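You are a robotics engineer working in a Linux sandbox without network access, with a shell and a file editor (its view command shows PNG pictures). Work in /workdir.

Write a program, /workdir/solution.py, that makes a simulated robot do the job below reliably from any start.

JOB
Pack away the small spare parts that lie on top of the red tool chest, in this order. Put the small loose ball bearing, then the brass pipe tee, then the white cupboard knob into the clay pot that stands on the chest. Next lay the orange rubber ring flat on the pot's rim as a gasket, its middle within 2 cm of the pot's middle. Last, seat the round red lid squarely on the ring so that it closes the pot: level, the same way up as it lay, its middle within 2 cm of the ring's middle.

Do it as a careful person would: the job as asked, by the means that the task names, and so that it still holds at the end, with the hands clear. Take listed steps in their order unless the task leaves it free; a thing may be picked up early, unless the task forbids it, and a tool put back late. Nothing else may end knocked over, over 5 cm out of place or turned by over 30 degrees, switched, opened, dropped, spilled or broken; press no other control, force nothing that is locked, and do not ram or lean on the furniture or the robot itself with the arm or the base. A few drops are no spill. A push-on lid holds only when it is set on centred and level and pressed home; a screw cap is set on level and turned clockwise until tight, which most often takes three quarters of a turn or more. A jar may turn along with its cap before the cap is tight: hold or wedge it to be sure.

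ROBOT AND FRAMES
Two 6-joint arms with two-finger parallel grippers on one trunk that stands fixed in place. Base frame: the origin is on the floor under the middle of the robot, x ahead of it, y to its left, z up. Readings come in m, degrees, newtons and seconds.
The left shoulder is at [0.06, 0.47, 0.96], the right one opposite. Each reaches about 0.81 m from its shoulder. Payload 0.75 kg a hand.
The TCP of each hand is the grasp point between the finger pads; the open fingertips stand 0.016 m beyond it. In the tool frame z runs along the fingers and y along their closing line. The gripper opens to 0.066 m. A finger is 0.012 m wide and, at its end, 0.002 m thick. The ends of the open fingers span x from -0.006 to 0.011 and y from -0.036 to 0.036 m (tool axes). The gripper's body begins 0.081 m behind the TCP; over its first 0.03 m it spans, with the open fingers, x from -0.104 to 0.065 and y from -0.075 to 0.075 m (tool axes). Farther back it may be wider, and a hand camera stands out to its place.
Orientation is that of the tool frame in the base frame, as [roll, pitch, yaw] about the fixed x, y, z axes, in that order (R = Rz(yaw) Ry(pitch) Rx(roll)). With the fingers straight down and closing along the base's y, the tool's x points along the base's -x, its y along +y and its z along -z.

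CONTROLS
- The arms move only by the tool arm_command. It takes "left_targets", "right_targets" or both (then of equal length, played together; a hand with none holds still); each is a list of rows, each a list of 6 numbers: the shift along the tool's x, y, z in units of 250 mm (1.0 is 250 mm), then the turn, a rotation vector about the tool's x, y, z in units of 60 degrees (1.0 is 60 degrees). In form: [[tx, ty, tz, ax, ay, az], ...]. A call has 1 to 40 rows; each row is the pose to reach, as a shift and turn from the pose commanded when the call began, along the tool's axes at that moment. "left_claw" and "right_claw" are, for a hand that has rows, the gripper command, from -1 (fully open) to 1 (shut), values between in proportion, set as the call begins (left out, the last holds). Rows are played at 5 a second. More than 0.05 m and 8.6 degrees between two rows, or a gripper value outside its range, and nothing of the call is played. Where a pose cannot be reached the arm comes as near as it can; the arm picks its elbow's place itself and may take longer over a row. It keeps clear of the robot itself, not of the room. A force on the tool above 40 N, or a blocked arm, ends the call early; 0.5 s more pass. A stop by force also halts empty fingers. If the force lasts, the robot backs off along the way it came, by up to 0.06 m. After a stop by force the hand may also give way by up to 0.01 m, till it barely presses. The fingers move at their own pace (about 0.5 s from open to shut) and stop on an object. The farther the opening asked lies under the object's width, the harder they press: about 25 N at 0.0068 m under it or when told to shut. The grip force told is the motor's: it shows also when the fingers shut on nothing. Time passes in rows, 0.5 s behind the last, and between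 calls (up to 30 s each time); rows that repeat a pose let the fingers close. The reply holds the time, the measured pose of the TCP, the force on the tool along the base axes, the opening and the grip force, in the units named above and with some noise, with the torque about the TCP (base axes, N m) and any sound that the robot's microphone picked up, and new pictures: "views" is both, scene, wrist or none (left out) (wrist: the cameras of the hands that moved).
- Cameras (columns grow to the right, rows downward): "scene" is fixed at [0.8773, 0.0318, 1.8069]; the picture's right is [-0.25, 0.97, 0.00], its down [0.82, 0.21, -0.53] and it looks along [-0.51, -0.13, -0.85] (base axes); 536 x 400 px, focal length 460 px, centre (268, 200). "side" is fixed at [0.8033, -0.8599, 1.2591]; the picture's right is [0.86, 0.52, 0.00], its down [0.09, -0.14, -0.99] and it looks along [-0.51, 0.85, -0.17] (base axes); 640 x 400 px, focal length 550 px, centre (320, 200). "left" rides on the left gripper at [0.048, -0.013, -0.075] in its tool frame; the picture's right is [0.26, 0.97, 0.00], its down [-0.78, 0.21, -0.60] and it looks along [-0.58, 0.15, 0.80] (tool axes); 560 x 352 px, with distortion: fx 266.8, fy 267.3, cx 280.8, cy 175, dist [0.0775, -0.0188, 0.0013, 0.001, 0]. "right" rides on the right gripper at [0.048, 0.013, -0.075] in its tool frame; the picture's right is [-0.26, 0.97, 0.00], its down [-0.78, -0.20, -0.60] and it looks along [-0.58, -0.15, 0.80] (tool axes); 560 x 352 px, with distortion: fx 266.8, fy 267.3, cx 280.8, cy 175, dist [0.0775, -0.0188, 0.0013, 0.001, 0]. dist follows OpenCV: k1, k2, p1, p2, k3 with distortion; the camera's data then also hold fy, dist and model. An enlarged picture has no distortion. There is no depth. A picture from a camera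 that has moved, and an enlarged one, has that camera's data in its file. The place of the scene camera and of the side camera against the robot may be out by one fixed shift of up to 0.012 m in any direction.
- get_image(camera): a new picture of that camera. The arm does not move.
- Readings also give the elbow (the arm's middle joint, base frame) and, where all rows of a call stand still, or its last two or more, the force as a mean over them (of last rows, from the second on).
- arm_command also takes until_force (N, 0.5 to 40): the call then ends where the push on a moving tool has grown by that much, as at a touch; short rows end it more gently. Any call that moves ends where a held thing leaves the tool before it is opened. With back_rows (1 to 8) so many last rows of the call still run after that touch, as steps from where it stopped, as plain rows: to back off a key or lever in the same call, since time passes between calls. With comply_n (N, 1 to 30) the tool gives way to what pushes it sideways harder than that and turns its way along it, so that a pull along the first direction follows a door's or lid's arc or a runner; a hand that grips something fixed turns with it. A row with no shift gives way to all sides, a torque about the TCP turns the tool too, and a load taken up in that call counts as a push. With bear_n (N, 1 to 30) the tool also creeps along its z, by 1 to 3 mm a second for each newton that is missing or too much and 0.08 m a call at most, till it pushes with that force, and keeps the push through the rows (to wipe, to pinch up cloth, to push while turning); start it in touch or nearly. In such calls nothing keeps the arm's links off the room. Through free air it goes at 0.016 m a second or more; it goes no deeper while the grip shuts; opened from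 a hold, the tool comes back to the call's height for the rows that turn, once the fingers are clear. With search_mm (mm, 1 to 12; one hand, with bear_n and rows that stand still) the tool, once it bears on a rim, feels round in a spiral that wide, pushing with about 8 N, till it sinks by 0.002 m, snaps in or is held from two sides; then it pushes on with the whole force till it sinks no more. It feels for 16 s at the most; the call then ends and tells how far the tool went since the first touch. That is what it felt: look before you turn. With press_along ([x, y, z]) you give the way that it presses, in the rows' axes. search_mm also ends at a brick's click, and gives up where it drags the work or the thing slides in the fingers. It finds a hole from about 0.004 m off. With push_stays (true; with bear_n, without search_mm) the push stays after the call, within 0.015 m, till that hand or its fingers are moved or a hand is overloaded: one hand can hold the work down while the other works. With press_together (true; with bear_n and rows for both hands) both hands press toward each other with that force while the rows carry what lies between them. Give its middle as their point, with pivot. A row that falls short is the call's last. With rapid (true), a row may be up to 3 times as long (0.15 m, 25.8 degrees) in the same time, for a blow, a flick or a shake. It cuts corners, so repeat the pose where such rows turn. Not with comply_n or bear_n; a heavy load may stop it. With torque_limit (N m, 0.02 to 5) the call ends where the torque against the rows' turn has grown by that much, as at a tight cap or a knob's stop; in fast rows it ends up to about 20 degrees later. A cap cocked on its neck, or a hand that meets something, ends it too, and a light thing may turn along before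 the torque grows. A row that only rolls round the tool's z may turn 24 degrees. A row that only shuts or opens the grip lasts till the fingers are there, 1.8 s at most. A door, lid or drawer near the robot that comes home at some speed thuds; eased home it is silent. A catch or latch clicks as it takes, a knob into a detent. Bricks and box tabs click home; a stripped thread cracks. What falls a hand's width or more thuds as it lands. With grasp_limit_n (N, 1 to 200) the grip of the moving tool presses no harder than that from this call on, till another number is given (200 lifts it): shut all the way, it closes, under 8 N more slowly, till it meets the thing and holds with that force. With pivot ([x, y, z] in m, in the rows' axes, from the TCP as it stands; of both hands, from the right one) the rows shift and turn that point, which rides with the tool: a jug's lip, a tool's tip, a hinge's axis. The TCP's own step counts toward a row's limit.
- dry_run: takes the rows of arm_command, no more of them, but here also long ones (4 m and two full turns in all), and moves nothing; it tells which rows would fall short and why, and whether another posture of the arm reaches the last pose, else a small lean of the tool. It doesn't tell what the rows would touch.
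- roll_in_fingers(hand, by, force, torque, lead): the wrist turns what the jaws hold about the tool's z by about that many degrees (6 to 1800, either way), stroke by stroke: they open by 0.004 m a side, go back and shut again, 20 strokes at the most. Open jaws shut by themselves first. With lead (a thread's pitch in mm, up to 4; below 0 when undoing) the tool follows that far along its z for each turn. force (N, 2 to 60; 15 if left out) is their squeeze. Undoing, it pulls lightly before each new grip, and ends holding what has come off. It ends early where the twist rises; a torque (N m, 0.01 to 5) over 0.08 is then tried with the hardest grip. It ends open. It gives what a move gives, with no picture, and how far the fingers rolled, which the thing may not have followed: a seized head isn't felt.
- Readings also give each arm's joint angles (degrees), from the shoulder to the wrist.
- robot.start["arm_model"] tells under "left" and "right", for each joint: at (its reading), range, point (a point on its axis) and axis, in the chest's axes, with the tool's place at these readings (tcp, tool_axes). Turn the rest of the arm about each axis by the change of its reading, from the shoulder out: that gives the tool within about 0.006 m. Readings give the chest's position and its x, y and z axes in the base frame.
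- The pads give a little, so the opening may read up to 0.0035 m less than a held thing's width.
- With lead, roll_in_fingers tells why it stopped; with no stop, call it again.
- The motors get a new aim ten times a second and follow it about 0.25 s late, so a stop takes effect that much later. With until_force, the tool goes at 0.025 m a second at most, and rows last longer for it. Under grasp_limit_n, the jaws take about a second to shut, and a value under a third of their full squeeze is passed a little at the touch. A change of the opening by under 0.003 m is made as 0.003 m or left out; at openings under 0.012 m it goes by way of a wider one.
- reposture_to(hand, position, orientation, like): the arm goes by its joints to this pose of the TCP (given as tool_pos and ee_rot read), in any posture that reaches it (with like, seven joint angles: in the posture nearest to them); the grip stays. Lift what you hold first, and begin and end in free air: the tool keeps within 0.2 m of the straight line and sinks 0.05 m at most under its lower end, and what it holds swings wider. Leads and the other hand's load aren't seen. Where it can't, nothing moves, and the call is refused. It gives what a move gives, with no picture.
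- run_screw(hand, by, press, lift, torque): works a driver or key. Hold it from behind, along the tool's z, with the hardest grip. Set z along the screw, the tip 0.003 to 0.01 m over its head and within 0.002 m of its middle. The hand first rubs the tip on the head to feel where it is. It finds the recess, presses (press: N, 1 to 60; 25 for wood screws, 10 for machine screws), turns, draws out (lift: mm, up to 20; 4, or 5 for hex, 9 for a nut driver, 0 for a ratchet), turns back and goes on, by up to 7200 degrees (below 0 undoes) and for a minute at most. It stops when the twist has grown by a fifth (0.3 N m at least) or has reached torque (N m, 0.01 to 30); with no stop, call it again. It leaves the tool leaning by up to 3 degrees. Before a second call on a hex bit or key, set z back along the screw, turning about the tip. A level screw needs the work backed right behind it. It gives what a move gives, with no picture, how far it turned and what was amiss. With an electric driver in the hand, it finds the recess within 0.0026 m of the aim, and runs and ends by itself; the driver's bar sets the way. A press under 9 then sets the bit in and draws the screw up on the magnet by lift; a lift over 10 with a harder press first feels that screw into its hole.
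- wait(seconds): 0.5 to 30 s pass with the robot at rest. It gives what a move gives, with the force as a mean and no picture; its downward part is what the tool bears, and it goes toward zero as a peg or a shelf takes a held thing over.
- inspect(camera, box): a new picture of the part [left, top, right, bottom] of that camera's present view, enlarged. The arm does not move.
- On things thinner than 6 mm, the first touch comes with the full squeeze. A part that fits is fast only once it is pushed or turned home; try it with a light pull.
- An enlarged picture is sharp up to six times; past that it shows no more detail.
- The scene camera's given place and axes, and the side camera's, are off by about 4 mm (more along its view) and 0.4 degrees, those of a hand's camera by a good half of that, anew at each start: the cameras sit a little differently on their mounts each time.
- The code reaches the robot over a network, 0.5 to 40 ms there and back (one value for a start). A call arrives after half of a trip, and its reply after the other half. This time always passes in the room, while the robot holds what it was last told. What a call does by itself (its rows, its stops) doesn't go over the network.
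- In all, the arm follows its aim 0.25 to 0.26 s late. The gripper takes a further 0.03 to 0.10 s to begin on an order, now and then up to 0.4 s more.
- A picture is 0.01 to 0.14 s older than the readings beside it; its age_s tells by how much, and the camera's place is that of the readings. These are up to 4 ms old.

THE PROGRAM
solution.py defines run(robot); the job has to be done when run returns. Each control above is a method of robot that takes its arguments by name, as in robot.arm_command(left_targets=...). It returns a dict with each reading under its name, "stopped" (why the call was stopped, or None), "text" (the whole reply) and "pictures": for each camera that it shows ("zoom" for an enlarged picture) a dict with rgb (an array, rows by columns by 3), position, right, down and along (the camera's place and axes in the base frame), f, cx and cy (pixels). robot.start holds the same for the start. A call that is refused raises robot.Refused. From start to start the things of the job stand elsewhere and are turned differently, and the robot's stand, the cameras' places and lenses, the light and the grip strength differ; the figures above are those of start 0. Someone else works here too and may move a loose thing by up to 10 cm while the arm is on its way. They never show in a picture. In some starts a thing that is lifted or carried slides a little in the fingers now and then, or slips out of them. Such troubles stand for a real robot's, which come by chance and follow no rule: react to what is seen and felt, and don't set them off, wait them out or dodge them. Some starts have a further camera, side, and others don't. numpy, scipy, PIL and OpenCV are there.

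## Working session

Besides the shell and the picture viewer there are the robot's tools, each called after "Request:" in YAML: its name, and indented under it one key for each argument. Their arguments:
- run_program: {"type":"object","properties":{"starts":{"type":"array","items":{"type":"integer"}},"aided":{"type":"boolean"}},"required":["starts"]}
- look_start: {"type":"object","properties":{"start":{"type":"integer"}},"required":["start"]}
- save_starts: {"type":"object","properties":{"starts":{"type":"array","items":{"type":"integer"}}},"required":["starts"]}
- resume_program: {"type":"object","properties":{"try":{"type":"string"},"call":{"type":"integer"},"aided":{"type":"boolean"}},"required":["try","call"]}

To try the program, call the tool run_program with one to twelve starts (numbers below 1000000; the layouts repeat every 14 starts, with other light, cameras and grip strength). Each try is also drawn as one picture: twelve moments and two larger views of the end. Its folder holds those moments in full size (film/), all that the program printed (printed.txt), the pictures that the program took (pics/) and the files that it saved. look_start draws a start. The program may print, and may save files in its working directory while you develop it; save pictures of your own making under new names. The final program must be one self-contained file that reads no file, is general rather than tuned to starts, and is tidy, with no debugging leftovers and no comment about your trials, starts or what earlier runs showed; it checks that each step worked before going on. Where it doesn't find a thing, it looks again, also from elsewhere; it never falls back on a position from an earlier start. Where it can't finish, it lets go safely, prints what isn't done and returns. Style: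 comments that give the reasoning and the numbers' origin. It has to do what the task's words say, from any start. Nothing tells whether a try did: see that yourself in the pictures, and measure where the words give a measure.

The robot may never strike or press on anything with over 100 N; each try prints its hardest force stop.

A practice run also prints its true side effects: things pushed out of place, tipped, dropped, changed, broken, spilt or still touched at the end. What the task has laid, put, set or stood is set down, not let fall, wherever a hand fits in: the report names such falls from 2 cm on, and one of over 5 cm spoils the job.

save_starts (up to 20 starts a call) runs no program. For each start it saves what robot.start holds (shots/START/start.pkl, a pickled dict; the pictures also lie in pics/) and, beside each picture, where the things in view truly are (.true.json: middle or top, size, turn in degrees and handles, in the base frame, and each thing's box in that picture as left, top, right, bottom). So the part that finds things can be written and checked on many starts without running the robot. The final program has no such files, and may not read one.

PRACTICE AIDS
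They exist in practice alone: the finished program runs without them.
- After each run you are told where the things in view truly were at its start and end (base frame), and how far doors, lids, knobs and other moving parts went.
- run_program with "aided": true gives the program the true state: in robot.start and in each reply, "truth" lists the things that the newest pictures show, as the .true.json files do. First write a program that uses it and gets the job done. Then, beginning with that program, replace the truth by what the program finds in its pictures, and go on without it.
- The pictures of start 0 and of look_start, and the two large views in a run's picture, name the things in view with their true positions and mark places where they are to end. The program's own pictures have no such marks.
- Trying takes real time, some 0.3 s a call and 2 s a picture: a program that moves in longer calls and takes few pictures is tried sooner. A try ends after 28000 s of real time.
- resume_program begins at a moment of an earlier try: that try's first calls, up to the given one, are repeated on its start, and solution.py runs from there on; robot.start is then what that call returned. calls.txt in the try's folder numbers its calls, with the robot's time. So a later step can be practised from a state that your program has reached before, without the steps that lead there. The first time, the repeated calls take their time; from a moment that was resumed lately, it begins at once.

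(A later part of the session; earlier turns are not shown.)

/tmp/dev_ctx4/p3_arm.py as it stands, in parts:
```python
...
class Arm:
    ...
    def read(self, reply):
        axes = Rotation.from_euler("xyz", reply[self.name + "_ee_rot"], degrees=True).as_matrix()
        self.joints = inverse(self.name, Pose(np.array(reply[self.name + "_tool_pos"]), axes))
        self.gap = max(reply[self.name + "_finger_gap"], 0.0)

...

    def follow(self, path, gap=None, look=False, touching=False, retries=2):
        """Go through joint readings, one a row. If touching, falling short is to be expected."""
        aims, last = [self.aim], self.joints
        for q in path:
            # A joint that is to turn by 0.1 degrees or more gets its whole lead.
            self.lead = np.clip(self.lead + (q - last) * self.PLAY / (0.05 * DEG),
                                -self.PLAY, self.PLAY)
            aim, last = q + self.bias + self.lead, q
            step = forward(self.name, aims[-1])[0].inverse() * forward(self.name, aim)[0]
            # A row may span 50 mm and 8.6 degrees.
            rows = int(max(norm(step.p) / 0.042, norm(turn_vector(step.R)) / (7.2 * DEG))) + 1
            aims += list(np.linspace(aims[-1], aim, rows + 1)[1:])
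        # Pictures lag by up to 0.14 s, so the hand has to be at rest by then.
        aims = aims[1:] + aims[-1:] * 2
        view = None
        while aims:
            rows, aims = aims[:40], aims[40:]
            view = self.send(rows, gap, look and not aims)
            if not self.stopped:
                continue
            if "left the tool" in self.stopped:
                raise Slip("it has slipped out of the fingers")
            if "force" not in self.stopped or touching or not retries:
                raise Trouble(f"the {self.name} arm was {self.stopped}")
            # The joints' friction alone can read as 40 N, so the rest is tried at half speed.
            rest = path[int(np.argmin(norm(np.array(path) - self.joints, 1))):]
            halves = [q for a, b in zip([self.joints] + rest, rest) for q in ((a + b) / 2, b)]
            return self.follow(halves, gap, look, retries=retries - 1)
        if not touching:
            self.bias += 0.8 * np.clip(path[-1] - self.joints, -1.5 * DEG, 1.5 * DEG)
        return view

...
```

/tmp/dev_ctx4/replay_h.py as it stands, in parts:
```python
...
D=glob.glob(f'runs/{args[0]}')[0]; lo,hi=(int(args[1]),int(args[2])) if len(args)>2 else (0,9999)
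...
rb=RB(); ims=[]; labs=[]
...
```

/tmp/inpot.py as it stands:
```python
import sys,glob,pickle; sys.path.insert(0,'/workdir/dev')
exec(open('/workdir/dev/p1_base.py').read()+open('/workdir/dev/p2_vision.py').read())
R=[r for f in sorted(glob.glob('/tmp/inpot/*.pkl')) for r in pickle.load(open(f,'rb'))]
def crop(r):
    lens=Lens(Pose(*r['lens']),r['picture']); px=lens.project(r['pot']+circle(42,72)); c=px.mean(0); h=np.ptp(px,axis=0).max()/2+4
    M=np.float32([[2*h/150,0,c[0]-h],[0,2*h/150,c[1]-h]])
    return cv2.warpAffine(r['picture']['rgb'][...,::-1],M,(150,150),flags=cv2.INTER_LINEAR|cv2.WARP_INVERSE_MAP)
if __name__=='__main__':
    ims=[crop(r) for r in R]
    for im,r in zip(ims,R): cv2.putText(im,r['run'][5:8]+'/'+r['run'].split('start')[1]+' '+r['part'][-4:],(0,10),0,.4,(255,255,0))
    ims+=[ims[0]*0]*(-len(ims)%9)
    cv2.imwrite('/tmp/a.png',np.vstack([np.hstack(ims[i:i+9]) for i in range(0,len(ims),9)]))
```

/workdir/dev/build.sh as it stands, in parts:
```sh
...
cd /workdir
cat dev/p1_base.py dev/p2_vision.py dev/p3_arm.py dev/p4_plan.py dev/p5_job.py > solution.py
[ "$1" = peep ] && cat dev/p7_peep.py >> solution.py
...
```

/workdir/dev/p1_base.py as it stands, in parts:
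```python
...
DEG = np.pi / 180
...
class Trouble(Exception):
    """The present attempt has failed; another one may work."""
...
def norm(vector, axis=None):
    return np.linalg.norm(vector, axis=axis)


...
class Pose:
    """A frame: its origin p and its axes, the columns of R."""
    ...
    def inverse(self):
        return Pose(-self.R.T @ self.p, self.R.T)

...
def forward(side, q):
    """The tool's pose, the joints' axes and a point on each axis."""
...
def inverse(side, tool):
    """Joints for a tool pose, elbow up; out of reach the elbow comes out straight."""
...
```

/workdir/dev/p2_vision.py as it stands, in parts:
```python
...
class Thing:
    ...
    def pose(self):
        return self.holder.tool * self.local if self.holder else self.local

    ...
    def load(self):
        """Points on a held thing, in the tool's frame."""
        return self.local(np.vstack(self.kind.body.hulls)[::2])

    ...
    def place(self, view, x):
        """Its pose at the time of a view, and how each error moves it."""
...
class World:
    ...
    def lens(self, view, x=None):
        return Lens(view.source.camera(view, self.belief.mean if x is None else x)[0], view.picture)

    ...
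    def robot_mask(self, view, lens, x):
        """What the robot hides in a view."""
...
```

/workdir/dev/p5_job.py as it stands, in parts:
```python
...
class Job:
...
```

Request:
run_program:
  starts: [44,45,46,47,48,49,50,51,52,53,54,55]
  aided: true

```text
start 44: the program ran to its end; ended at 336 s after 158 calls; force stops 0; side effects: none; picture: runs/012_start44/film.png
truly, at the start (base frame, m): ball bearing middle [0.441, -0.097, 0.903], turned -115.0 degrees; clay pot middle [0.499, 0.043, 0.934], turned -176.0 degrees; pipe tee middle [0.491, -0.124, 0.907], turned -87.0 degrees; cupboard knob middle [0.459, -0.04, 0.91], turned 139.0 degrees; rubber jar ring middle [0.414, 0.162, 0.899], turned -1.0 degrees; spare jar lid middle [0.468, 0.271, 0.903], turned 7.0 degrees; bearing block middle [0.45, -0.22, 0.935], turned -98.0 degrees; tool chest spanners drawer middle [0.453, 0.02, 0.817], slid to 0.0 (shut 0.0, open 0.304)
truly, at the end (base frame, m): ball bearing middle [0.504, 0.036, 0.909], turned -69.0 degrees; clay pot middle [0.499, 0.043, 0.934], turned -175.0 degrees; pipe tee middle [0.504, 0.04, 0.923], turned -135.0 degrees; cupboard knob middle [0.501, 0.04, 0.944], turned 116.0 degrees; rubber jar ring middle [0.5, 0.043, 0.971], turned -7.0 degrees; spare jar lid middle [0.501, 0.043, 0.978], turned -7.0 degrees
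truly, parts that move: tool chest spanners drawer slides from 0 (shut) to 304 (open) mm: 0 at the start, 0 to 0 on the way, 0 at the end; tool chest sockets drawer slides from 0 (shut) to 304 (open) mm: 0 at the start, 0 to 0 on the way, 0 at the end; tool chest drivers drawer slides from 0 (shut) to 304 (open) mm: 0 at the start, 0 to 0 on the way, 0 at the end
The three parts are in the pot, and ring and lid close it.
calls 159 real 553 cpu 25

start 45: the program ran to its end; ended at 301 s after 151 calls; force stops 0; side effects: none; picture: runs/012_start45/film.png
truly, at the start (base frame, m): ball bearing middle [0.358, -0.133, 0.903], turned 122.0 degrees; clay pot middle [0.495, 0.047, 0.934], turned 49.0 degrees; pipe tee middle [0.475, -0.044, 0.907], turned 140.0 degrees; cupboard knob middle [0.374, 0.018, 0.91], turned -157.0 degrees; rubber jar ring middle [0.534, 0.238, 0.899], turned 6.0 degrees; spare jar lid middle [0.328, 0.256, 0.903], turned 172.0 degrees; bearing block middle [0.463, -0.22, 0.935], turned -98.0 degrees; tool chest spanners drawer middle [0.453, 0.02, 0.817], slid to 0.0 (shut 0.0, open 0.304)
truly, at the end (base frame, m): ball bearing middle [0.497, 0.051, 0.909], turned 136.0 degrees; clay pot middle [0.495, 0.047, 0.934], turned 49.0 degrees; pipe tee middle [0.488, 0.047, 0.923], turned 147.0 degrees; cupboard knob middle [0.509, 0.039, 0.943], turned -130.0 degrees; rubber jar ring middle [0.496, 0.046, 0.971], turned -14.0 degrees; spare jar lid middle [0.496, 0.047, 0.978], turned 169.0 degrees
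truly, parts that move: tool chest spanners drawer slides from 0 (shut) to 304 (open) mm: 0 at the start, 0 to 0 on the way, 0 at the end; tool chest sockets drawer slides from 0 (shut) to 304 (open) mm: 0 at the start, 0 to 0 on the way, 0 at the end; tool chest drivers drawer slides from 0 (shut) to 304 (open) mm: 0 at the start, 0 to 0 on the way, 0 at the end; tool chest pliers drawer slides from 0 (shut) to 304 (open) mm: 0 at the start, 0 to 0 on the way, 0 at the end; tool chest clamps drawer slides from 0 (shut) to 304 (open) mm: 0 at the start, 0 to 0 on the way, 0 at the end
pipe tee: it lies otherwise than the grip was planned for
cupboard knob: it has slipped out of the fingers
The three parts are in the pot, and ring and lid close it.
calls 152 real 494 cpu 27

start 46: the program ran to its end; ended at 236 s after 127 calls; force stops 4, the hardest at 40 N; side effects: none; picture: runs/012_start46/film.png
truly, at the start (base frame, m): ball bearing middle [0.319, -0.038, 0.903], turned 69.0 degrees; clay pot middle [0.504, 0.082, 0.934], turned 92.0 degrees; pipe tee middle [0.472, -0.01, 0.907], turned 96.0 degrees; cupboard knob middle [0.383, -0.033, 0.91], turned 54.0 degrees; rubber jar ring middle [0.639, 0.214, 0.899], turned 55.0 degrees; spare jar lid middle [0.464, 0.366, 0.903], turned 167.0 degrees; tool chest spanners drawer middle [0.453, 0.12, 0.817], slid to 0.0 (shut 0.0, open 0.304); bearing block middle [0.484, -0.12, 0.935], turned -98.0 degrees; tool chest sockets drawer middle [0.45, 0.12, 0.747], slid to 0.0 (shut 0.0, open 0.304)
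truly, at the end (base frame, m): ball bearing middle [0.509, 0.079, 0.909], turned 94.0 degrees; clay pot middle [0.503, 0.083, 0.934], turned 92.0 degrees; pipe tee middle [0.502, 0.081, 0.923], turned 27.0 degrees; cupboard knob middle [0.502, 0.084, 0.944], turned 71.0 degrees; rubber jar ring middle [0.503, 0.084, 0.971], turned 22.0 degrees; spare jar lid middle [0.504, 0.083, 0.978], turned 158.0 degrees
truly, parts that move: tool chest spanners drawer slides from 0 (shut) to 304 (open) mm: 0 at the start, 0 to 0 on the way, 0 at the end; tool chest sockets drawer slides from 0 (shut) to 304 (open) mm: 0 at the start, 0 to 0 on the way, 0 at the end; tool chest drivers drawer slides from 0 (shut) to 304 (open) mm: 0 at the start, 0 to 0 on the way, 0 at the end; tool chest pliers drawer slides from 0 (shut) to 304 (open) mm: 0 at the start, 0 to 0 on the way, 0 at the end; tool chest clamps drawer slides from 0 (shut) to 304 (open) mm: 0 at the start, 0 to 0 on the way, 0 at the end
cupboard knob: it lies otherwise than the grip was planned for
cupboard knob: the left arm was stopped in row 6 (left hand): the force on the tool passed its limit at 40 N (the readings are from after the stop); the commanded pose is now the measured one
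The three parts are in the pot, and ring and lid close it.
calls 128 real 407 cpu 21

start 47: the program ran to its end; ended at 225 s after 111 calls; force stops 0; side effects: none; picture: runs/012_start47/film.png
truly, at the start (base frame, m): ball bearing middle [0.334, -0.124, 0.903], turned 2.0 degrees; clay pot middle [0.483, 0.048, 0.934], turned 61.0 degrees; pipe tee middle [0.446, -0.069, 0.907], turned -36.0 degrees; cupboard knob middle [0.384, 0.046, 0.91], turned -116.0 degrees; rubber jar ring middle [0.502, 0.192, 0.899], turned -123.0 degrees; spare jar lid middle [0.383, 0.193, 0.903], turned 50.0 degrees; bearing block middle [0.355, -0.22, 0.935], turned -98.0 degrees; tool chest spanners drawer middle [0.453, 0.02, 0.817], slid to 0.0 (shut 0.0, open 0.304); tool chest sockets drawer middle [0.45, 0.02, 0.747], slid to 0.0 (shut 0.0, open 0.304)
truly, at the end (base frame, m): ball bearing middle [0.487, 0.044, 0.909], turned 16.0 degrees; clay pot middle [0.483, 0.048, 0.934], turned 61.0 degrees; pipe tee middle [0.481, 0.051, 0.923], turned -40.0 degrees; cupboard knob middle [0.489, 0.038, 0.944], turned -136.0 degrees; rubber jar ring middle [0.485, 0.047, 0.971], turned -132.0 degrees; spare jar lid middle [0.485, 0.046, 0.978], turned 50.0 degrees
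truly, parts that move: tool chest spanners drawer slides from 0 (shut) to 304 (open) mm: 0 at the start, 0 to 0 on the way, 0 at the end; tool chest sockets drawer slides from 0 (shut) to 304 (open) mm: 0 at the start, 0 to 0 on the way, 0 at the end; tool chest drivers drawer slides from 0 (shut) to 304 (open) mm: 0 at the start, 0 to 0 on the way, 0 at the end
rubber ring: it has slipped out of the fingers
The three parts are in the pot, and ring and lid close it.
calls 112 real 363 cpu 16

start 48: the program ran to its end; ended at 283 s after 134 calls; force stops 0; side effects: none; picture: runs/012_start48/film.png
truly, at the start (base frame, m): ball bearing middle [0.323, -0.148, 0.903], turned 8.0 degrees; clay pot middle [0.486, -0.06, 0.934], turned 90.0 degrees; pipe tee middle [0.477, -0.145, 0.907], turned -46.0 degrees; cupboard knob middle [0.416, -0.186, 0.91], turned 115.0 degrees; rubber jar ring middle [0.529, 0.202, 0.899], turned -110.0 degrees; spare jar lid middle [0.413, 0.164, 0.903], turned 53.0 degrees; bearing block middle [0.466, -0.32, 0.935], turned -98.0 degrees; tool chest spanners drawer middle [0.453, -0.08, 0.817], slid to 0.0 (shut 0.0, open 0.304)
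truly, at the end (base frame, m): ball bearing middle [0.489, -0.053, 0.909], turned -7.0 degrees; clay pot middle [0.485, -0.06, 0.934], turned 89.0 degrees; pipe tee middle [0.484, -0.06, 0.923], turned -74.0 degrees; cupboard knob middle [0.492, -0.052, 0.944], turned 120.0 degrees; rubber jar ring middle [0.485, -0.06, 0.971], turned -169.0 degrees; spare jar lid middle [0.486, -0.06, 0.978], turned 42.0 degrees; bearing block middle [0.466, -0.32, 0.935], turned -98.0 degrees
truly, parts that move: tool chest spanners drawer slides from 0 (shut) to 304 (open) mm: 0 at the start, 0 to 0 on the way, 0 at the end; tool chest sockets drawer slides from 0 (shut) to 304 (open) mm: 0 at the start, 0 to 0 on the way, 0 at the end; tool chest drivers drawer slides from 0 (shut) to 304 (open) mm: 0 at the start, 0 to 0 on the way, 0 at the end; tool chest pliers drawer slides from 0 (shut) to 304 (open) mm: 0 at the start, 0 to 0 on the way, 0 at the end; tool chest clamps drawer slides from 0 (shut) to 304 (open) mm: 0 at the start, 0 to 0 on the way, 0 at the end
The three parts are in the pot, and ring and lid close it.
calls 135 real 473 cpu 17

start 49: the program ran to its end; ended at 264 s after 127 calls; force stops 0; side effects: none; picture: runs/012_start49/film.png
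truly, at the start (base frame, m): ball bearing middle [0.474, -0.167, 0.903], turned -81.0 degrees; clay pot middle [0.521, -0.052, 0.934], turned -122.0 degrees; pipe tee middle [0.551, -0.169, 0.907], turned 6.0 degrees; cupboard knob middle [0.436, -0.07, 0.91], turned -106.0 degrees; rubber jar ring middle [0.664, 0.21, 0.899], turned -131.0 degrees; spare jar lid middle [0.415, 0.169, 0.903], turned 97.0 degrees; bearing block middle [0.54, -0.27, 0.935], turned -98.0 degrees; tool chest spanners drawer middle [0.503, -0.03, 0.817], slid to 0.0 (shut 0.0, open 0.304)
truly, at the end (base frame, m): ball bearing middle [0.529, -0.045, 0.909], turned -76.0 degrees; clay pot middle [0.522, -0.051, 0.934], turned -123.0 degrees; pipe tee middle [0.52, -0.053, 0.923], turned 45.0 degrees; cupboard knob middle [0.53, -0.042, 0.944], turned -118.0 degrees; rubber jar ring middle [0.521, -0.053, 0.971], turned -173.0 degrees; spare jar lid middle [0.521, -0.052, 0.978], turned 88.0 degrees
truly, parts that move: tool chest spanners drawer slides from 0 (shut) to 304 (open) mm: 0 at the start, 0 to 0 on the way, 0 at the end; tool chest sockets drawer slides from 0 (shut) to 304 (open) mm: 0 at the start, 0 to 0 on the way, 0 at the end
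The three parts are in the pot, and ring and lid close it.
calls 128 real 447 cpu 19

start 50: the program ran to its end; ended at 345 s after 175 calls; force stops 2, the hardest at 40 N; side effects: none; picture: runs/012_start50/film.png
truly, at the start (base frame, m): ball bearing middle [0.313, -0.078, 0.903], turned -159.0 degrees; clay pot middle [0.494, -0.033, 0.934], turned 2.0 degrees; pipe tee middle [0.368, -0.026, 0.907], turned -160.0 degrees; cupboard knob middle [0.331, 0.074, 0.91], turned -94.0 degrees; rubber jar ring middle [0.511, 0.176, 0.899], turned 64.0 degrees; spare jar lid middle [0.393, 0.219, 0.903], turned 140.0 degrees; bearing block middle [0.39, -0.212, 0.935], turned -98.0 degrees; tool chest spanners drawer middle [0.453, 0.07, 0.817], slid to 0.0 (shut 0.0, open 0.304)
truly, at the end (base frame, m): ball bearing middle [0.497, -0.032, 0.909], turned 176.0 degrees; clay pot middle [0.494, -0.032, 0.934], turned 1.0 degrees; pipe tee middle [0.497, -0.031, 0.923], turned -149.0 degrees; cupboard knob middle [0.501, -0.023, 0.944], turned -111.0 degrees; rubber jar ring middle [0.493, -0.032, 0.971], turned 51.0 degrees; spare jar lid middle [0.495, -0.03, 0.978], turned 141.0 degrees
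truly, parts that move: tool chest spanners drawer slides from 0 (shut) to 304 (open) mm: 0 at the start, 0 to 0 on the way, 0 at the end; tool chest sockets drawer slides from 0 (shut) to 304 (open) mm: 0 at the start, 0 to 0 on the way, 0 at the end; tool chest drivers drawer slides from 0 (shut) to 304 (open) mm: 0 at the start, 0 to 0 on the way, 0 at the end; tool chest pliers drawer slides from 0 (shut) to 304 (open) mm: 0 at the start, 0 to 0 on the way, 0 at the end; tool chest clamps drawer slides from 0 (shut) to 304 (open) mm: 0 at the start, 0 to 0 on the way, 0 at the end
cupboard knob: the right arm was stopped in row 4 (right hand): the force on the tool passed its limit at 40 N (the readings are from after the stop); the commanded pose is now the measured one
rubber ring: it has slipped out of the fingers
The three parts are in the pot, and ring and lid close it.
calls 176 real 581 cpu 22

start 51: the program ran to its end; ended at 230 s after 113 calls; force stops 0; side effects: none; picture: runs/012_start51/film.png
truly, at the start (base frame, m): ball bearing middle [0.332, -0.051, 0.903], turned 111.0 degrees; clay pot middle [0.462, 0.027, 0.934], turned 163.0 degrees; pipe tee middle [0.498, -0.098, 0.907], turned 153.0 degrees; cupboard knob middle [0.317, 0.012, 0.91], turned 158.0 degrees; rubber jar ring middle [0.48, 0.244, 0.899], turned 158.0 degrees; spare jar lid middle [0.316, 0.197, 0.903], turned -83.0 degrees; bearing block middle [0.39, -0.166, 0.935], turned -98.0 degrees; tool chest spanners drawer middle [0.453, 0.02, 0.817], slid to 0.0 (shut 0.0, open 0.304)
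truly, at the end (base frame, m): ball bearing middle [0.468, 0.023, 0.909], turned 118.0 degrees; clay pot middle [0.462, 0.027, 0.934], turned 163.0 degrees; pipe tee middle [0.465, 0.026, 0.923], turned 150.0 degrees; cupboard knob middle [0.467, 0.021, 0.944], turned 176.0 degrees; rubber jar ring middle [0.463, 0.026, 0.971], turned 137.0 degrees; spare jar lid middle [0.463, 0.027, 0.978], turned -98.0 degrees
truly, parts that move: tool chest spanners drawer slides from 0 (shut) to 304 (open) mm: 0 at the start, 0 to 0 on the way, 0 at the end; tool chest sockets drawer slides from 0 (shut) to 304 (open) mm: 0 at the start, 0 to 0 on the way, 0 at the end; tool chest drivers drawer slides from 0 (shut) to 304 (open) mm: 0 at the start, 0 to 0 on the way, 0 at the end; tool chest pliers drawer slides from 0 (shut) to 304 (open) mm: 0 at the start, 0 to 0 on the way, 0 at the end; tool chest clamps drawer slides from 0 (shut) to 304 (open) mm: 0 at the start, 0 to 0 on the way, 0 at the end
The three parts are in the pot, and ring and lid close it.
calls 114 real 377 cpu 18

start 52: the program ran to its end; ended at 321 s after 162 calls; force stops 3, the hardest at 40 N; side effects: none; picture: runs/012_start52/film.png
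truly, at the start (base frame, m): ball bearing middle [0.321, -0.086, 0.903], turned 103.0 degrees; clay pot middle [0.503, -0.008, 0.934], turned 4.0 degrees; pipe tee middle [0.485, -0.115, 0.907], turned 51.0 degrees; cupboard knob middle [0.372, -0.014, 0.91], turned 31.0 degrees; rubber jar ring middle [0.663, 0.222, 0.899], turned -147.0 degrees; spare jar lid middle [0.519, 0.258, 0.903], turned 44.0 degrees; bearing block middle [0.472, -0.22, 0.935], turned -98.0 degrees; tool chest spanners drawer middle [0.453, 0.02, 0.817], slid to 0.0 (shut 0.0, open 0.304)
truly, at the end (base frame, m): ball bearing middle [0.511, -0.003, 0.909], turned 97.0 degrees; clay pot middle [0.503, -0.007, 0.934], turned 4.0 degrees; pipe tee middle [0.495, -0.01, 0.923], turned 46.0 degrees; cupboard knob middle [0.511, -0.022, 0.945], turned 48.0 degrees; rubber jar ring middle [0.504, -0.006, 0.971], turned -166.0 degrees; spare jar lid middle [0.504, -0.007, 0.978], turned 24.0 degrees
truly, parts that move: tool chest spanners drawer slides from 0 (shut) to 304 (open) mm: 0 at the start, 0 to 0 on the way, 0 at the end; tool chest sockets drawer slides from 0 (shut) to 304 (open) mm: 0 at the start, 0 to 0 on the way, 0 at the end; tool chest drivers drawer slides from 0 (shut) to 304 (open) mm: 0 at the start, 0 to 0 on the way, 0 at the end; tool chest pliers drawer slides from 0 (shut) to 304 (open) mm: 0 at the start, 0 to 0 on the way, 0 at the end; tool chest clamps drawer slides from 0 (shut) to 304 (open) mm: 0 at the start, 0 to 0 on the way, 0 at the end
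pipe tee: it has slipped out of the fingers
cupboard knob: it lies otherwise than the grip was planned for
cupboard knob: it has slipped out of the fingers
cupboard knob: the left arm was stopped in row 4 (left hand): the force on the tool passed its limit at 40 N (the readings are from after the stop); the commanded pose is now the measured one
The three parts are in the pot, and ring and lid close it.
calls 163 real 524 cpu 31

start 53: the program ran to its end; ended at 242 s after 118 calls; force stops 0; side effects: none; picture: runs/012_start53/film.png
truly, at the start (base frame, m): ball bearing middle [0.334, 0.008, 0.903], turned -5.0 degrees; clay pot middle [0.433, 0.047, 0.934], turned -92.0 degrees; pipe tee middle [0.464, -0.069, 0.907], turned 37.0 degrees; cupboard knob middle [0.37, -0.059, 0.91], turned 93.0 degrees; rubber jar ring middle [0.601, 0.089, 0.899], turned 76.0 degrees; spare jar lid middle [0.387, 0.255, 0.903], turned 14.0 degrees; bearing block middle [0.448, -0.22, 0.935], turned -98.0 degrees; tool chest spanners drawer middle [0.453, 0.02, 0.817], slid to 0.0 (shut 0.0, open 0.304)
truly, at the end (base frame, m): ball bearing middle [0.431, 0.062, 0.917], turned 9.0 degrees; clay pot middle [0.433, 0.046, 0.934], turned -92.0 degrees; pipe tee middle [0.426, 0.044, 0.92], turned 178.0 degrees; cupboard knob middle [0.447, 0.039, 0.938], turned 84.0 degrees; rubber jar ring middle [0.433, 0.046, 0.971], turned 66.0 degrees; spare jar lid middle [0.434, 0.046, 0.978], turned -20.0 degrees
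truly, parts that move: tool chest spanners drawer slides from 0 (shut) to 304 (open) mm: 0 at the start, 0 to 0 on the way, 0 at the end; tool chest sockets drawer slides from 0 (shut) to 304 (open) mm: 0 at the start, 0 to 0 on the way, 0 at the end
The three parts are in the pot, and ring and lid close it.
calls 119 real 398 cpu 20

start 54: the program ran to its end; ended at 180 s after 112 calls; force stops 0; side effects: none; picture: runs/012_start54/film.png
truly, at the start (base frame, m): ball bearing middle [0.311, 0.011, 0.903], turned -130.0 degrees; clay pot middle [0.394, 0.135, 0.934], turned 98.0 degrees; pipe tee middle [0.488, 0.027, 0.907], turned -124.0 degrees; cupboard knob middle [0.381, 0.025, 0.91], turned -160.0 degrees; rubber jar ring middle [0.636, 0.211, 0.899], turned -73.0 degrees; spare jar lid middle [0.5, 0.191, 0.903], turned 10.0 degrees; tool chest spanners drawer middle [0.453, 0.12, 0.817], slid to 0.0 (shut 0.0, open 0.304)
truly, at the end (base frame, m): ball bearing middle [0.395, 0.134, 0.909], turned -115.0 degrees; clay pot middle [0.393, 0.133, 0.934], turned 98.0 degrees; pipe tee middle [0.397, 0.132, 0.923], turned -133.0 degrees; cupboard knob middle [0.4, 0.127, 0.944], turned -159.0 degrees; rubber jar ring middle [0.394, 0.133, 0.971], turned -103.0 degrees; spare jar lid middle [0.394, 0.132, 0.978], turned 1.0 degrees
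truly, parts that move: tool chest spanners drawer slides from 0 (shut) to 304 (open) mm: 0 at the start, 0 to 0 on the way, 0 at the end; tool chest sockets drawer slides from 0 (shut) to 304 (open) mm: 0 at the start, 0 to 0 on the way, 0 at the end; tool chest drivers drawer slides from 0 (shut) to 304 (open) mm: 0 at the start, 0 to 0 on the way, 0 at the end; tool chest pliers drawer slides from 0 (shut) to 304 (open) mm: 0 at the start, 0 to 0 on the way, 0 at the end; tool chest clamps drawer slides from 0 (shut) to 304 (open) mm: 0 at the start, 0 to 0 on the way, 0 at the end
The three parts are in the pot, and ring and lid close it.
calls 113 real 329 cpu 20

start 55: the program ran to its end; ended at 240 s after 114 calls; force stops 0; side effects: none; picture: runs/012_start55/film.png
truly, at the start (base frame, m): ball bearing middle [0.458, -0.024, 0.903], turned 13.0 degrees; clay pot middle [0.427, 0.072, 0.934], turned 9.0 degrees; pipe tee middle [0.452, -0.082, 0.907], turned 169.0 degrees; cupboard knob middle [0.344, 0.098, 0.91], turned -123.0 degrees; rubber jar ring middle [0.484, 0.331, 0.899], turned 34.0 degrees; spare jar lid middle [0.332, 0.274, 0.903], turned -15.0 degrees; bearing block middle [0.39, -0.139, 0.935], turned -98.0 degrees; tool chest spanners drawer middle [0.453, 0.07, 0.817], slid to 0.0 (shut 0.0, open 0.304)
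truly, at the end (base frame, m): ball bearing middle [0.428, 0.073, 0.909], turned -48.0 degrees; clay pot middle [0.427, 0.073, 0.934], turned 9.0 degrees; pipe tee middle [0.427, 0.069, 0.923], turned -163.0 degrees; cupboard knob middle [0.433, 0.065, 0.944], turned -164.0 degrees; rubber jar ring middle [0.427, 0.074, 0.971], turned 44.0 degrees; spare jar lid middle [0.427, 0.075, 0.978], turned 24.0 degrees
truly, parts that move: tool chest spanners drawer slides from 0 (shut) to 304 (open) mm: 0 at the start, 0 to 0 on the way, 0 at the end; tool chest sockets drawer slides from 0 (shut) to 304 (open) mm: 0 at the start, 0 to 0 on the way, 0 at the end; tool chest drivers drawer slides from 0 (shut) to 304 (open) mm: 0 at the start, 0 to 0 on the way, 0 at the end
The three parts are in the pot, and ring and lid close it.
calls 115 real 406 cpu 18
```

```bash
cd /workdir; python3 - <<'E'
import pickle,glob,sys,numpy as np
for f in sorted(glob.glob('runs/012*/log.pkl')):
    L=pickle.load(open(f,'rb'))
    for i,(n,k,r) in enumerate(L):
        if isinstance(r,str): print(f[5:-8],i,'REFUSED',r[:150]); continue
        if r.get('stopped'):
            side='left' if 'left_targets' in k else 'right'
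            print(f[5:-8],i,side,r['stopped'][:62].replace('stopped in ',''),f"of {len(k.get(side+'_targets',[]))} rows; pos",r[side+'_tool_pos'],'F',r[side+'_wrist_force'],'q',r[side+'_joint angles'],'gap',r[side+'_finger_gap'])
E
```

```text
012_start45 82 left row 4 (left hand): the held thing left the tool; th of 4 rows; pos [0.3729, 0.0229, 0.9274] F [3.8, -4.3, 1.7] q [55.1, 30.2, 0.0, 73.2, -0.5, 61.7, -1.3] gap 0.0
012_start46 37 left row 3 (left hand): the force on the tool passed its of 3 rows; pos [0.4636, -0.0002, 0.9896] F [0.4, -1.6, 2.2] q [56.8, 49.9, 0.0, 29.0, -23.7, 85.0, 60.8] gap 0.0328
012_start46 64 left row 3 (left hand): the force on the tool passed its of 15 rows; pos [0.3405, -0.1026, 0.9545] F [-16.5, 30.7, -7.8] q [63.1, 50.9, 0.0, 31.8, 2.6, 77.0, 4.5] gap 0.0317
012_start46 65 left row 6 (left hand): the force on the tool passed its of 26 rows; pos [0.3488, -0.0962, 0.9433] F [-3.4, 5.3, -1.6] q [61.9, 51.1, 0.0, 33.3, 3.4, 76.3, 4.2] gap 0.0317
012_start46 66 left row 6 (left hand): the force on the tool passed its of 40 rows; pos [0.3664, -0.0817, 0.9599] F [-16.3, 29.4, -7.5] q [59.9, 48.9, 0.0, 34.4, 3.3, 76.9, 3.9] gap 0.0317
012_start47 79 left row 4 (left hand): the held thing left the tool; th of 4 rows; pos [0.5094, 0.0747, 0.9977] F [14.6, -13.0, 7.4] q [41.6, 37.8, 0.0, 47.5, -0.7, 74.5, 2.8] gap 0.0
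012_start50 21 right row 4 (right hand): the force on the tool passed it of 5 rows; pos [0.4967, -0.0274, 0.9781] F [-0.9, -1.5, -1.7] q [46.5, 46.1, 0.0, 36.1, -3.5, 78.3, 3.0] gap 0.0254
012_start50 64 right row 4 (right hand): the force on the tool passed it of 4 rows; pos [0.4994, -0.0245, 0.9649] F [2.7, 1.8, 1.2] q [46.5, 47.4, 0.0, 36.1, -3.4, 77.1, 2.6] gap 0.0328
012_start50 90 left row 8 (left hand): the held thing left the tool; th of 13 rows; pos [0.4187, 0.0634, 0.9919] F [9.3, -8.9, 5.0] q [47.2, 42.4, 0.0, 38.1, 3.9, 99.5, 24.7] gap 0.0
012_start52 36 right row 5 (right hand): the held thing left the tool; t of 8 rows; pos [0.5046, -0.036, 1.0183] F [-17.8, -17.5, -9.4] q [43.0, 45.6, 0.0, 29.8, 4.1, 82.6, -2.6] gap 0.0
012_start52 74 right row 7 (right hand): the held thing left the tool; t of 12 rows; pos [0.4681, 0.0131, 1.0152] F [-14.9, -16.4, -9.3] q [48.5, 45.3, 0.0, 31.7, 4.2, 77.9, -0.5] gap 0.0
012_start52 92 left row 4 (left hand): the force on the tool passed its of 5 rows; pos [0.5019, -0.011, 0.9698] F [-6.4, 6.9, -4.1] q [47.8, 47.5, 0.0, 37.1, -1.4, 67.6, -1.3] gap 0.0302
012_start52 104 left row 6 (left hand): the force on the tool passed its of 36 rows; pos [0.4974, -0.0087, 1.0353] F [-3.0, 3.8, -0.2] q [48.1, 44.1, 0.0, 32.3, -1.7, 71.8, 10.2] gap 0.0661
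012_start52 105 left row 9 (left hand): the force on the tool passed its of 40 rows; pos [0.496, -0.0071, 1.0256] F [0.7, -0.1, 0.9] q [48.1, 42.9, 0.0, 36.1, -1.7, 69.7, 21.7] gap 0.0661
```

```bash
cd /workdir; cat > /tmp/fric.py <<'E'
import pickle,glob,sys,numpy as np
exec(open('/workdir/dev/p1_base.py').read())
np.set_printoptions(precision=2,suppress=True,linewidth=200)
for f in sorted(glob.glob('runs/012*/log.pkl')):
    L=pickle.load(open(f,'rb')); out=f[5:-8]
    for side in ('left','right'):
        T=[];Fs=[]
        for i,(n,k,r) in enumerate(L):
            if isinstance(r,dict) and side+'_targets' in k:
                tool=Pose(np.array(r[side+'_tool_pos']),Rotation.from_euler('xyz',r[side+'_ee_rot'],degrees=True).as_matrix())
                q=inverse(side,tool); _,ax,pt=forward(side,q)
                F=np.array(r[side+'_wrist_force']); M=np.array(r[side+'_moment'])
                T.append(np.sum(ax*(np.cross(tool.p-pt,F)+M),1)); Fs.append((norm(F),q[2]/DEG))
        if len(T)>10:
            T=np.array(T); Fs=np.array(Fs); j=np.argmax(Fs[:,0])
            out+=f"  {side[0]} lo{np.percentile(T,3,axis=0)[[1,2,4]]} hi{np.percentile(T,97,axis=0)[[1,2,4]]} maxF {Fs[j,0]:.0f}@{Fs[j,1]:.0f} minel {Fs[:,1].min():.0f}"
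    print(out)
E
python3 /tmp/fric.py; python3 - <<'E'
import pickle
L=pickle.load(open('/workdir/runs/012_start46/log.pkl','rb'))
for i in range(61,70):
    n,k,r=L[i]
    if 'left_targets' in k: print(i,len(k['left_targets']),r['left_tool_pos'],r['left_wrist_force'],r['left_joint angles'],(r['stopped'] or '')[:20], round(r['time_s'],1))
print(L[64][2]['text'][:900])
E
```

```text
012_start44  l lo[-3.33 -6.47 -5.64] hi[4.57 6.84 5.87] maxF 37@20 minel 16  r lo[-3.61 -6.63 -5.13] hi[4.12 5.99 4.84] maxF 31@35 minel 17
012_start45  l lo[-3.25 -6.88 -6.58] hi[4.7  7.07 6.03] maxF 36@29 minel 12  r lo[-3.31 -5.66 -3.96] hi[5.37 7.07 5.77] maxF 35@19 minel 19
012_start46  l lo[-3.65 -8.02 -7.23] hi[5.08 7.9  6.57] maxF 40@26 minel 16
012_start47  l lo[-3.38 -7.25 -6.58] hi[4.51 7.38 6.35] maxF 38@23 minel 18
012_start48  l lo[-9.52 -8.09 -3.54] hi[3.94 6.27 5.16] maxF 31@19 minel 19  r lo[-4.08 -7.22 -6.67] hi[4.69 6.86 5.81] maxF 38@26 minel 15
012_start49  l lo[-4.   -5.75 -4.25] hi[5.04 6.84 5.55] maxF 29@35 minel 28  r lo[-3.57 -6.65 -6.47] hi[4.52 6.72 5.93] maxF 36@20 minel 17
012_start50  l lo[-7.45 -7.36 -5.28] hi[4.09 6.99 5.72] maxF 35@21 minel 21  r lo[-4.18 -7.83 -7.03] hi[5.29 7.91 6.92] maxF 40@18 minel 17
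012_start51  l lo[-3.93 -7.43 -6.99] hi[4.44 6.96 5.98] maxF 39@22 minel 16  r lo[-3.53 -7.4  -6.2 ] hi[5.17 7.97 6.58] maxF 37@35 minel 26
012_start52  l lo[-3.12 -6.98 -5.94] hi[5.44 7.19 5.64] maxF 39@27 minel 17  r lo[-3.07 -6.93 -6.56] hi[4.24 6.07 5.54] maxF 37@27 minel 13
012_start53  l lo[-3.41 -7.11 -6.59] hi[4.59 7.16 6.13] maxF 38@22 minel 17  r lo[-2.58 -7.13 -6.76] hi[5.   7.26 6.09] maxF 37@29 minel 19
012_start54  l lo[-5.84 -7.33 -5.29] hi[4.7  7.31 5.77] maxF 34@23 minel 23
012_start55  l lo[-6.33 -7.21 -5.87] hi[4.01 7.04 5.26] maxF 34@37 minel 30  r lo[-6.28 -7.3  -6.37] hi[4.63 7.3  6.06] maxF 40@24 minel 18
61 4 [0.335, -0.1113, 0.9241] [-13.0, 24.4, -0.4] [64.0, 51.0, 0.0, 37.6, 2.5, 70.2, 5.0]  134.2
62 4 [0.3334, -0.1081, 0.9289] [-11.9, 24.2, -6.1] [64.0, 50.9, 0.0, 36.6, 2.5, 72.2, 4.9]  135.6
63 4 [0.3328, -0.1075, 0.9598] [-15.4, 30.7, -8.0] [63.9, 51.6, 0.0, 29.3, 2.6, 78.5, 4.6]  136.9
64 15 [0.3405, -0.1026, 0.9545] [-16.5, 30.7, -7.8] [63.1, 50.9, 0.0, 31.8, 2.6, 77.0, 4.5] stopped in row 3 (le 138.6
65 26 [0.3488, -0.0962, 0.9433] [-3.4, 5.3, -1.6] [61.9, 51.1, 0.0, 33.3, 3.4, 76.3, 4.2] stopped in row 6 (le 140.3
66 40 [0.3664, -0.0817, 0.9599] [-16.3, 29.4, -7.5] [59.9, 48.9, 0.0, 34.4, 3.3, 76.9, 3.9] stopped in row 6 (le 142.0
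68 13 [0.5015, 0.0804, 1.008] [28.3, -25.0, 8.6] [39.7, 43.9, 0.0, 33.2, 5.0, 89.9, 0.2]  145.7
69 3 [0.5025, 0.0856, 1.0008] [28.9, -24.7, 8.7] [39.6, 42.8, 0.0, 36.6, 4.2, 88.0, -0.2]  147.0
time_s: 138.6
left_tool_pos: [0.3405, -0.1026, 0.9545]
left_ee_rot: [-175.6, 20.1, 122.3]
left_wrist_force: [-16.5, 30.7, -7.8]
left_moment: [-0.35, -0.12, 0.0]
left_finger_gap: 0.0317
left_gripper_force: 30.7
left_joint angles: [63.1, 50.9, 0.0, 31.8, 2.6, 77.0, 4.5]
left_elbow: [0.1821, 0.229, 1.103]
right_tool_pos: [0.2523, -0.6204, 1.0934]
right_ee_rot: [179.5, -16.8, 140.0]
right_wrist_force: [0.0, 0.2, 0.7]
right_moment: [0.0, -0.01, 0.03]
right_finger_gap: 0.0661
right_gripper_force: 0.0
right_joint angles: [-38.8, -10.8, 0.0, 97.2, 0.9, 110.4, 1.5]
right_elbow: [0.0622, -0.4721, 1.266]
left joints allow a turn about the tool's z of: [180.0, -170.0]
chest position: [0.0001, -0.0, 0.96]
chest axes: [[1.0, 0.0, 0.0], [0.0, 1.0, 0.0], [0.0, 0.0, 1.0]]
stops so far: 2, the hardest at 40 N
stopped in row 3 (left hand): the force on the tool passed its limit at 40 N (the readings are fr
```

```bash
cd /workdir; cat > /tmp/fric2.py <<'E'
import pickle,glob,sys,numpy as np
np.set_printoptions(precision=0,suppress=True,linewidth=200)
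bins=[10,20,25,30,35,40,45,50,60,75,100]
print(bins)
for f in sorted(glob.glob('runs/01[12]*/log.pkl')+glob.glob('runs/009*/log.pkl')):
    L=pickle.load(open(f,'rb')); out=f[5:-8].ljust(12)
    for side in ('left','right'):
        Fs=np.array([(np.linalg.norm(r[side+'_wrist_force']),r[side+'_joint angles'][3]) for n,k,r in L if isinstance(r,dict) and side+'_targets' in k])
        out+=' '+side[0]+' '+' '.join(f"{Fs[(Fs[:,1]>=a)&(Fs[:,1]<b),0].max(initial=0):2.0f}" for a,b in zip(bins,bins[1:]))
    st=[round(r[('left' if 'left_targets' in k else 'right')+'_joint angles'][3]) for n,k,r in L if isinstance(r,dict) and 'force' in (r.get('stopped') or '')]
    print(out,st)
E
python3 /tmp/fric2.py
```

```text
[10, 20, 25, 30, 35, 40, 45, 50, 60, 75, 100]
009_start0   l  0  0 35 36 35 33 29 24 23 17 r  0  0  0  0  0 30  0  0 22 14 [34]
009_start1   l  0  0 23 33 34 32 31 29 26 16 r  0  0  0  0  0  0 32 25  0 17 []
009_start10  l  0  0  0  0  0  0 32 32 24 17 r  0  0  0  0 18 31 31 28 22 14 []
009_start11  l  0  0  0  0  0 30 31 28 26 23 r  0  0  0  0 25 32 30  0  0 15 []
009_start12  l  0  0  0  0 35 31 33 29 28 18 r  0  0  0  0  0  0  0  0  0  4 []
009_start13  l  0  0  0  0 33 32 33 32 23 16 r  0  0  0 32 36 36 35 29  0 14 []
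009_start2   l  0  0  0  0 36 33 27 30 14 15 r  0  0 31 36 29 30 26 21 19 15 []
009_start4   l  0  0  0  0 33 35 35 32 25 16 r  0  0  0  0  0  0  0  0  0  4 []
009_start5   l  0  0  0  0 31 32 31 30 25 19 r  0  0  0  0  0  0  0  0  0  5 []
009_start6   l  0  0  0  0  0 10 24 29  0 15 r  0  0  0  0 31 33 29 28 24 22 []
009_start8   l  0  0  0  0  0 34 28 32  0 19 r  0  0  0  0 34 35 33 30 23 20 []
009_start9   l  0  0  0  0 30 32 33 16  8 16 r  0  0  0  0  0 28  0 31  0 16 []
011_start36  l  0  0  0  0  0  0 34 30 25 23 r  0  0  0 36 37 37 33 33 24 18 []
011_start37  l  0  0  0  0 30 26  0 16  7 15 r  0  0  0  0  0  0  0  0  0  6 []
011_start38  l  0  0  0  0  0 32 32 34 25 23 r  0  0  0  0 30 32 29 31  0 19 []
011_start39  l  0  0 32 37 33 31 30 28 24 22 r  0  0  0 35 34 31 31  0 22 20 []
011_start40  l  0  0  0 34 38 35 33 32 27 22 r  0  0  0  0  0  0  0  0  0  4 []
011_start41  l  0  0 32  0  0 35 33 33 27 22 r  0  0  0  0 28 31 32 29 26 15 []
011_start42  l  0 32 33 40 40 37 34 31 29 18 r  0  0  0  0  0 10  0  0 18 14 [37]
011_start43  l  0  0  0 16 36 34 30 32 26 21 r  0  0  0  0  0 27  0 30 22 19 []
012_start44  l  0  0 31 37 31 35 31 26 24 17 r  0  0  8  0 25 28 31 28  0 15 []
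012_start45  l  0 29 33 35 36 31 29 32 19 19 r  0  0  0 35  0 21 29 31  0 19 []
012_start46  l  0  0 35 39 40 38 34 32  0 16 r  0  0  0  0  0  0  0  0  0  6 [29, 32, 33, 34]
012_start47  l  0  0 34 38 36 35 29 32 23 16 r  0  0  0  0  0  0  0  0  0 16 []
012_start48  l  0  0  0 31  0 27 25 25  0 15 r  0  0 30 34 38 31 34 30 22 20 []
012_start49  l  0  0  0  0  9  8 29 26 10 23 r  0  0 32 36 35 30 28 27 21 22 []
012_start50  l  0  0  0 35 14 30 30 31  0 17 r  0  0 40 37 38 35 35 33 27 19 [36, 36]
012_start51  l  0  0 37 39 37 37 30 33  6 18 r  0  0  0  0 35  0 37 27 23 15 []
012_start52  l  0  0 34 27 39 38 32 31 24 19 r  0 29 31 35 37 36  0 25 22 16 [37, 32, 36]
012_start53  l  0  0 30 38 35 31 33 31 23 21 r  0  0  0 35 37  0  0 28  0 17 []
012_start54  l  0  0  0 34 32 31 33 31 25 22 r  0  0  0  0  0  0  0  0  0  5 []
012_start55  l  0  0  0  0  0 32 34 32 27 18 r  0  0 13 35 40 38 33 25  0 15 []
```

```bash
cd /workdir; python3 - <<'E'
import sys; sys.path.insert(0,'dev'); from sub import sub
sub('p3_arm.py','''    def follow(self, path, gap=None, look=False, touching=False, retries=2):
''','''    def follow(self, path, gap=None, look=False, touching=False, stalls=0):
''','''            aims += list(np.linspace(aims[-1], aim, rows + 1)[1:])
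''','''            aims += list(np.linspace(aims[-1], aim, rows * (1 + stalls) + 1)[1:])
''','''            if "force" not in self.stopped or touching or not retries:
                raise Trouble(f"the {self.name} arm was {self.stopped}")
            # The joints' friction alone can read as 40 N, so the rest is tried at half speed.
            rest = path[int(np.argmin(norm(np.array(path) - self.joints, 1))):]
            halves = [q for a, b in zip([self.joints] + rest, rest) for q in ((a + b) / 2, b)]
            return self.follow(halves, gap, look, retries=retries - 1)
''','''            # On a long arm the joints' friction alone can read as 40 N. So the move goes on more
            # slowly, unless the hand stalls three times in one place.
            done = int(np.argmin(norm(np.array(path) - self.joints, 1)))
            if "force" not in self.stopped or (stalls == 2 and not done):
                raise Trouble(f"the {self.name} arm was {self.stopped}")
            return self.follow(path[done:], gap, look, touching, 1 if done else stalls + 1)
''')
E
cat > /tmp/hook.py <<'E'
OUT=[]
_peer=Job.peer; _learn=Job.learn; _st={}
def peer(j,point):
    v=_peer(j,point)
    if v is not None and j.pot.last is not None and norm(point-j.pot.last)<1e-6 and j.ring not in j.packed and not j.ring.on_pot: _st['v']=v
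    return v
def learn(j,view):
    r=_learn(j,view)
    if view is not None and _st.get('v') is view and j.pot.rest is not None:
        w=j.world; lens=w.lens(view); hid=w.robot_mask(view,lens,w.belief.mean)
        OUT.append(dict(run=D,i=rb.i,part='n%d'%len(j.packed),picture=view.picture,lens=(lens.pose.p,lens.pose.R),pot=j.pot.pose.p,hid=hid,grey=view.grey))
        pickle.dump(OUT,open('/tmp/inpot/'+D.split('/')[-1]+'.pkl','wb'))
        if len(j.packed)==3: raise End
    return r
Job.learn=learn; Job.peer=peer
E
rm /tmp/inpot/*; ls -d runs/012_* | sed 's#runs/##' | xargs -P2 -I{} sh -c 'timeout 280 python3 dev/replay_h.py {} 0 9999 -q >/dev/null 2>&1'; sed -i 's/%9)/%12)/; s/ims\[i:i+9\]/ims[i:i+12]/; s/len(ims),9)/len(ims),12)/; s/150/130/g' /tmp/inpot.py; python3 /tmp/inpot.py
```

```text
(no output)
```

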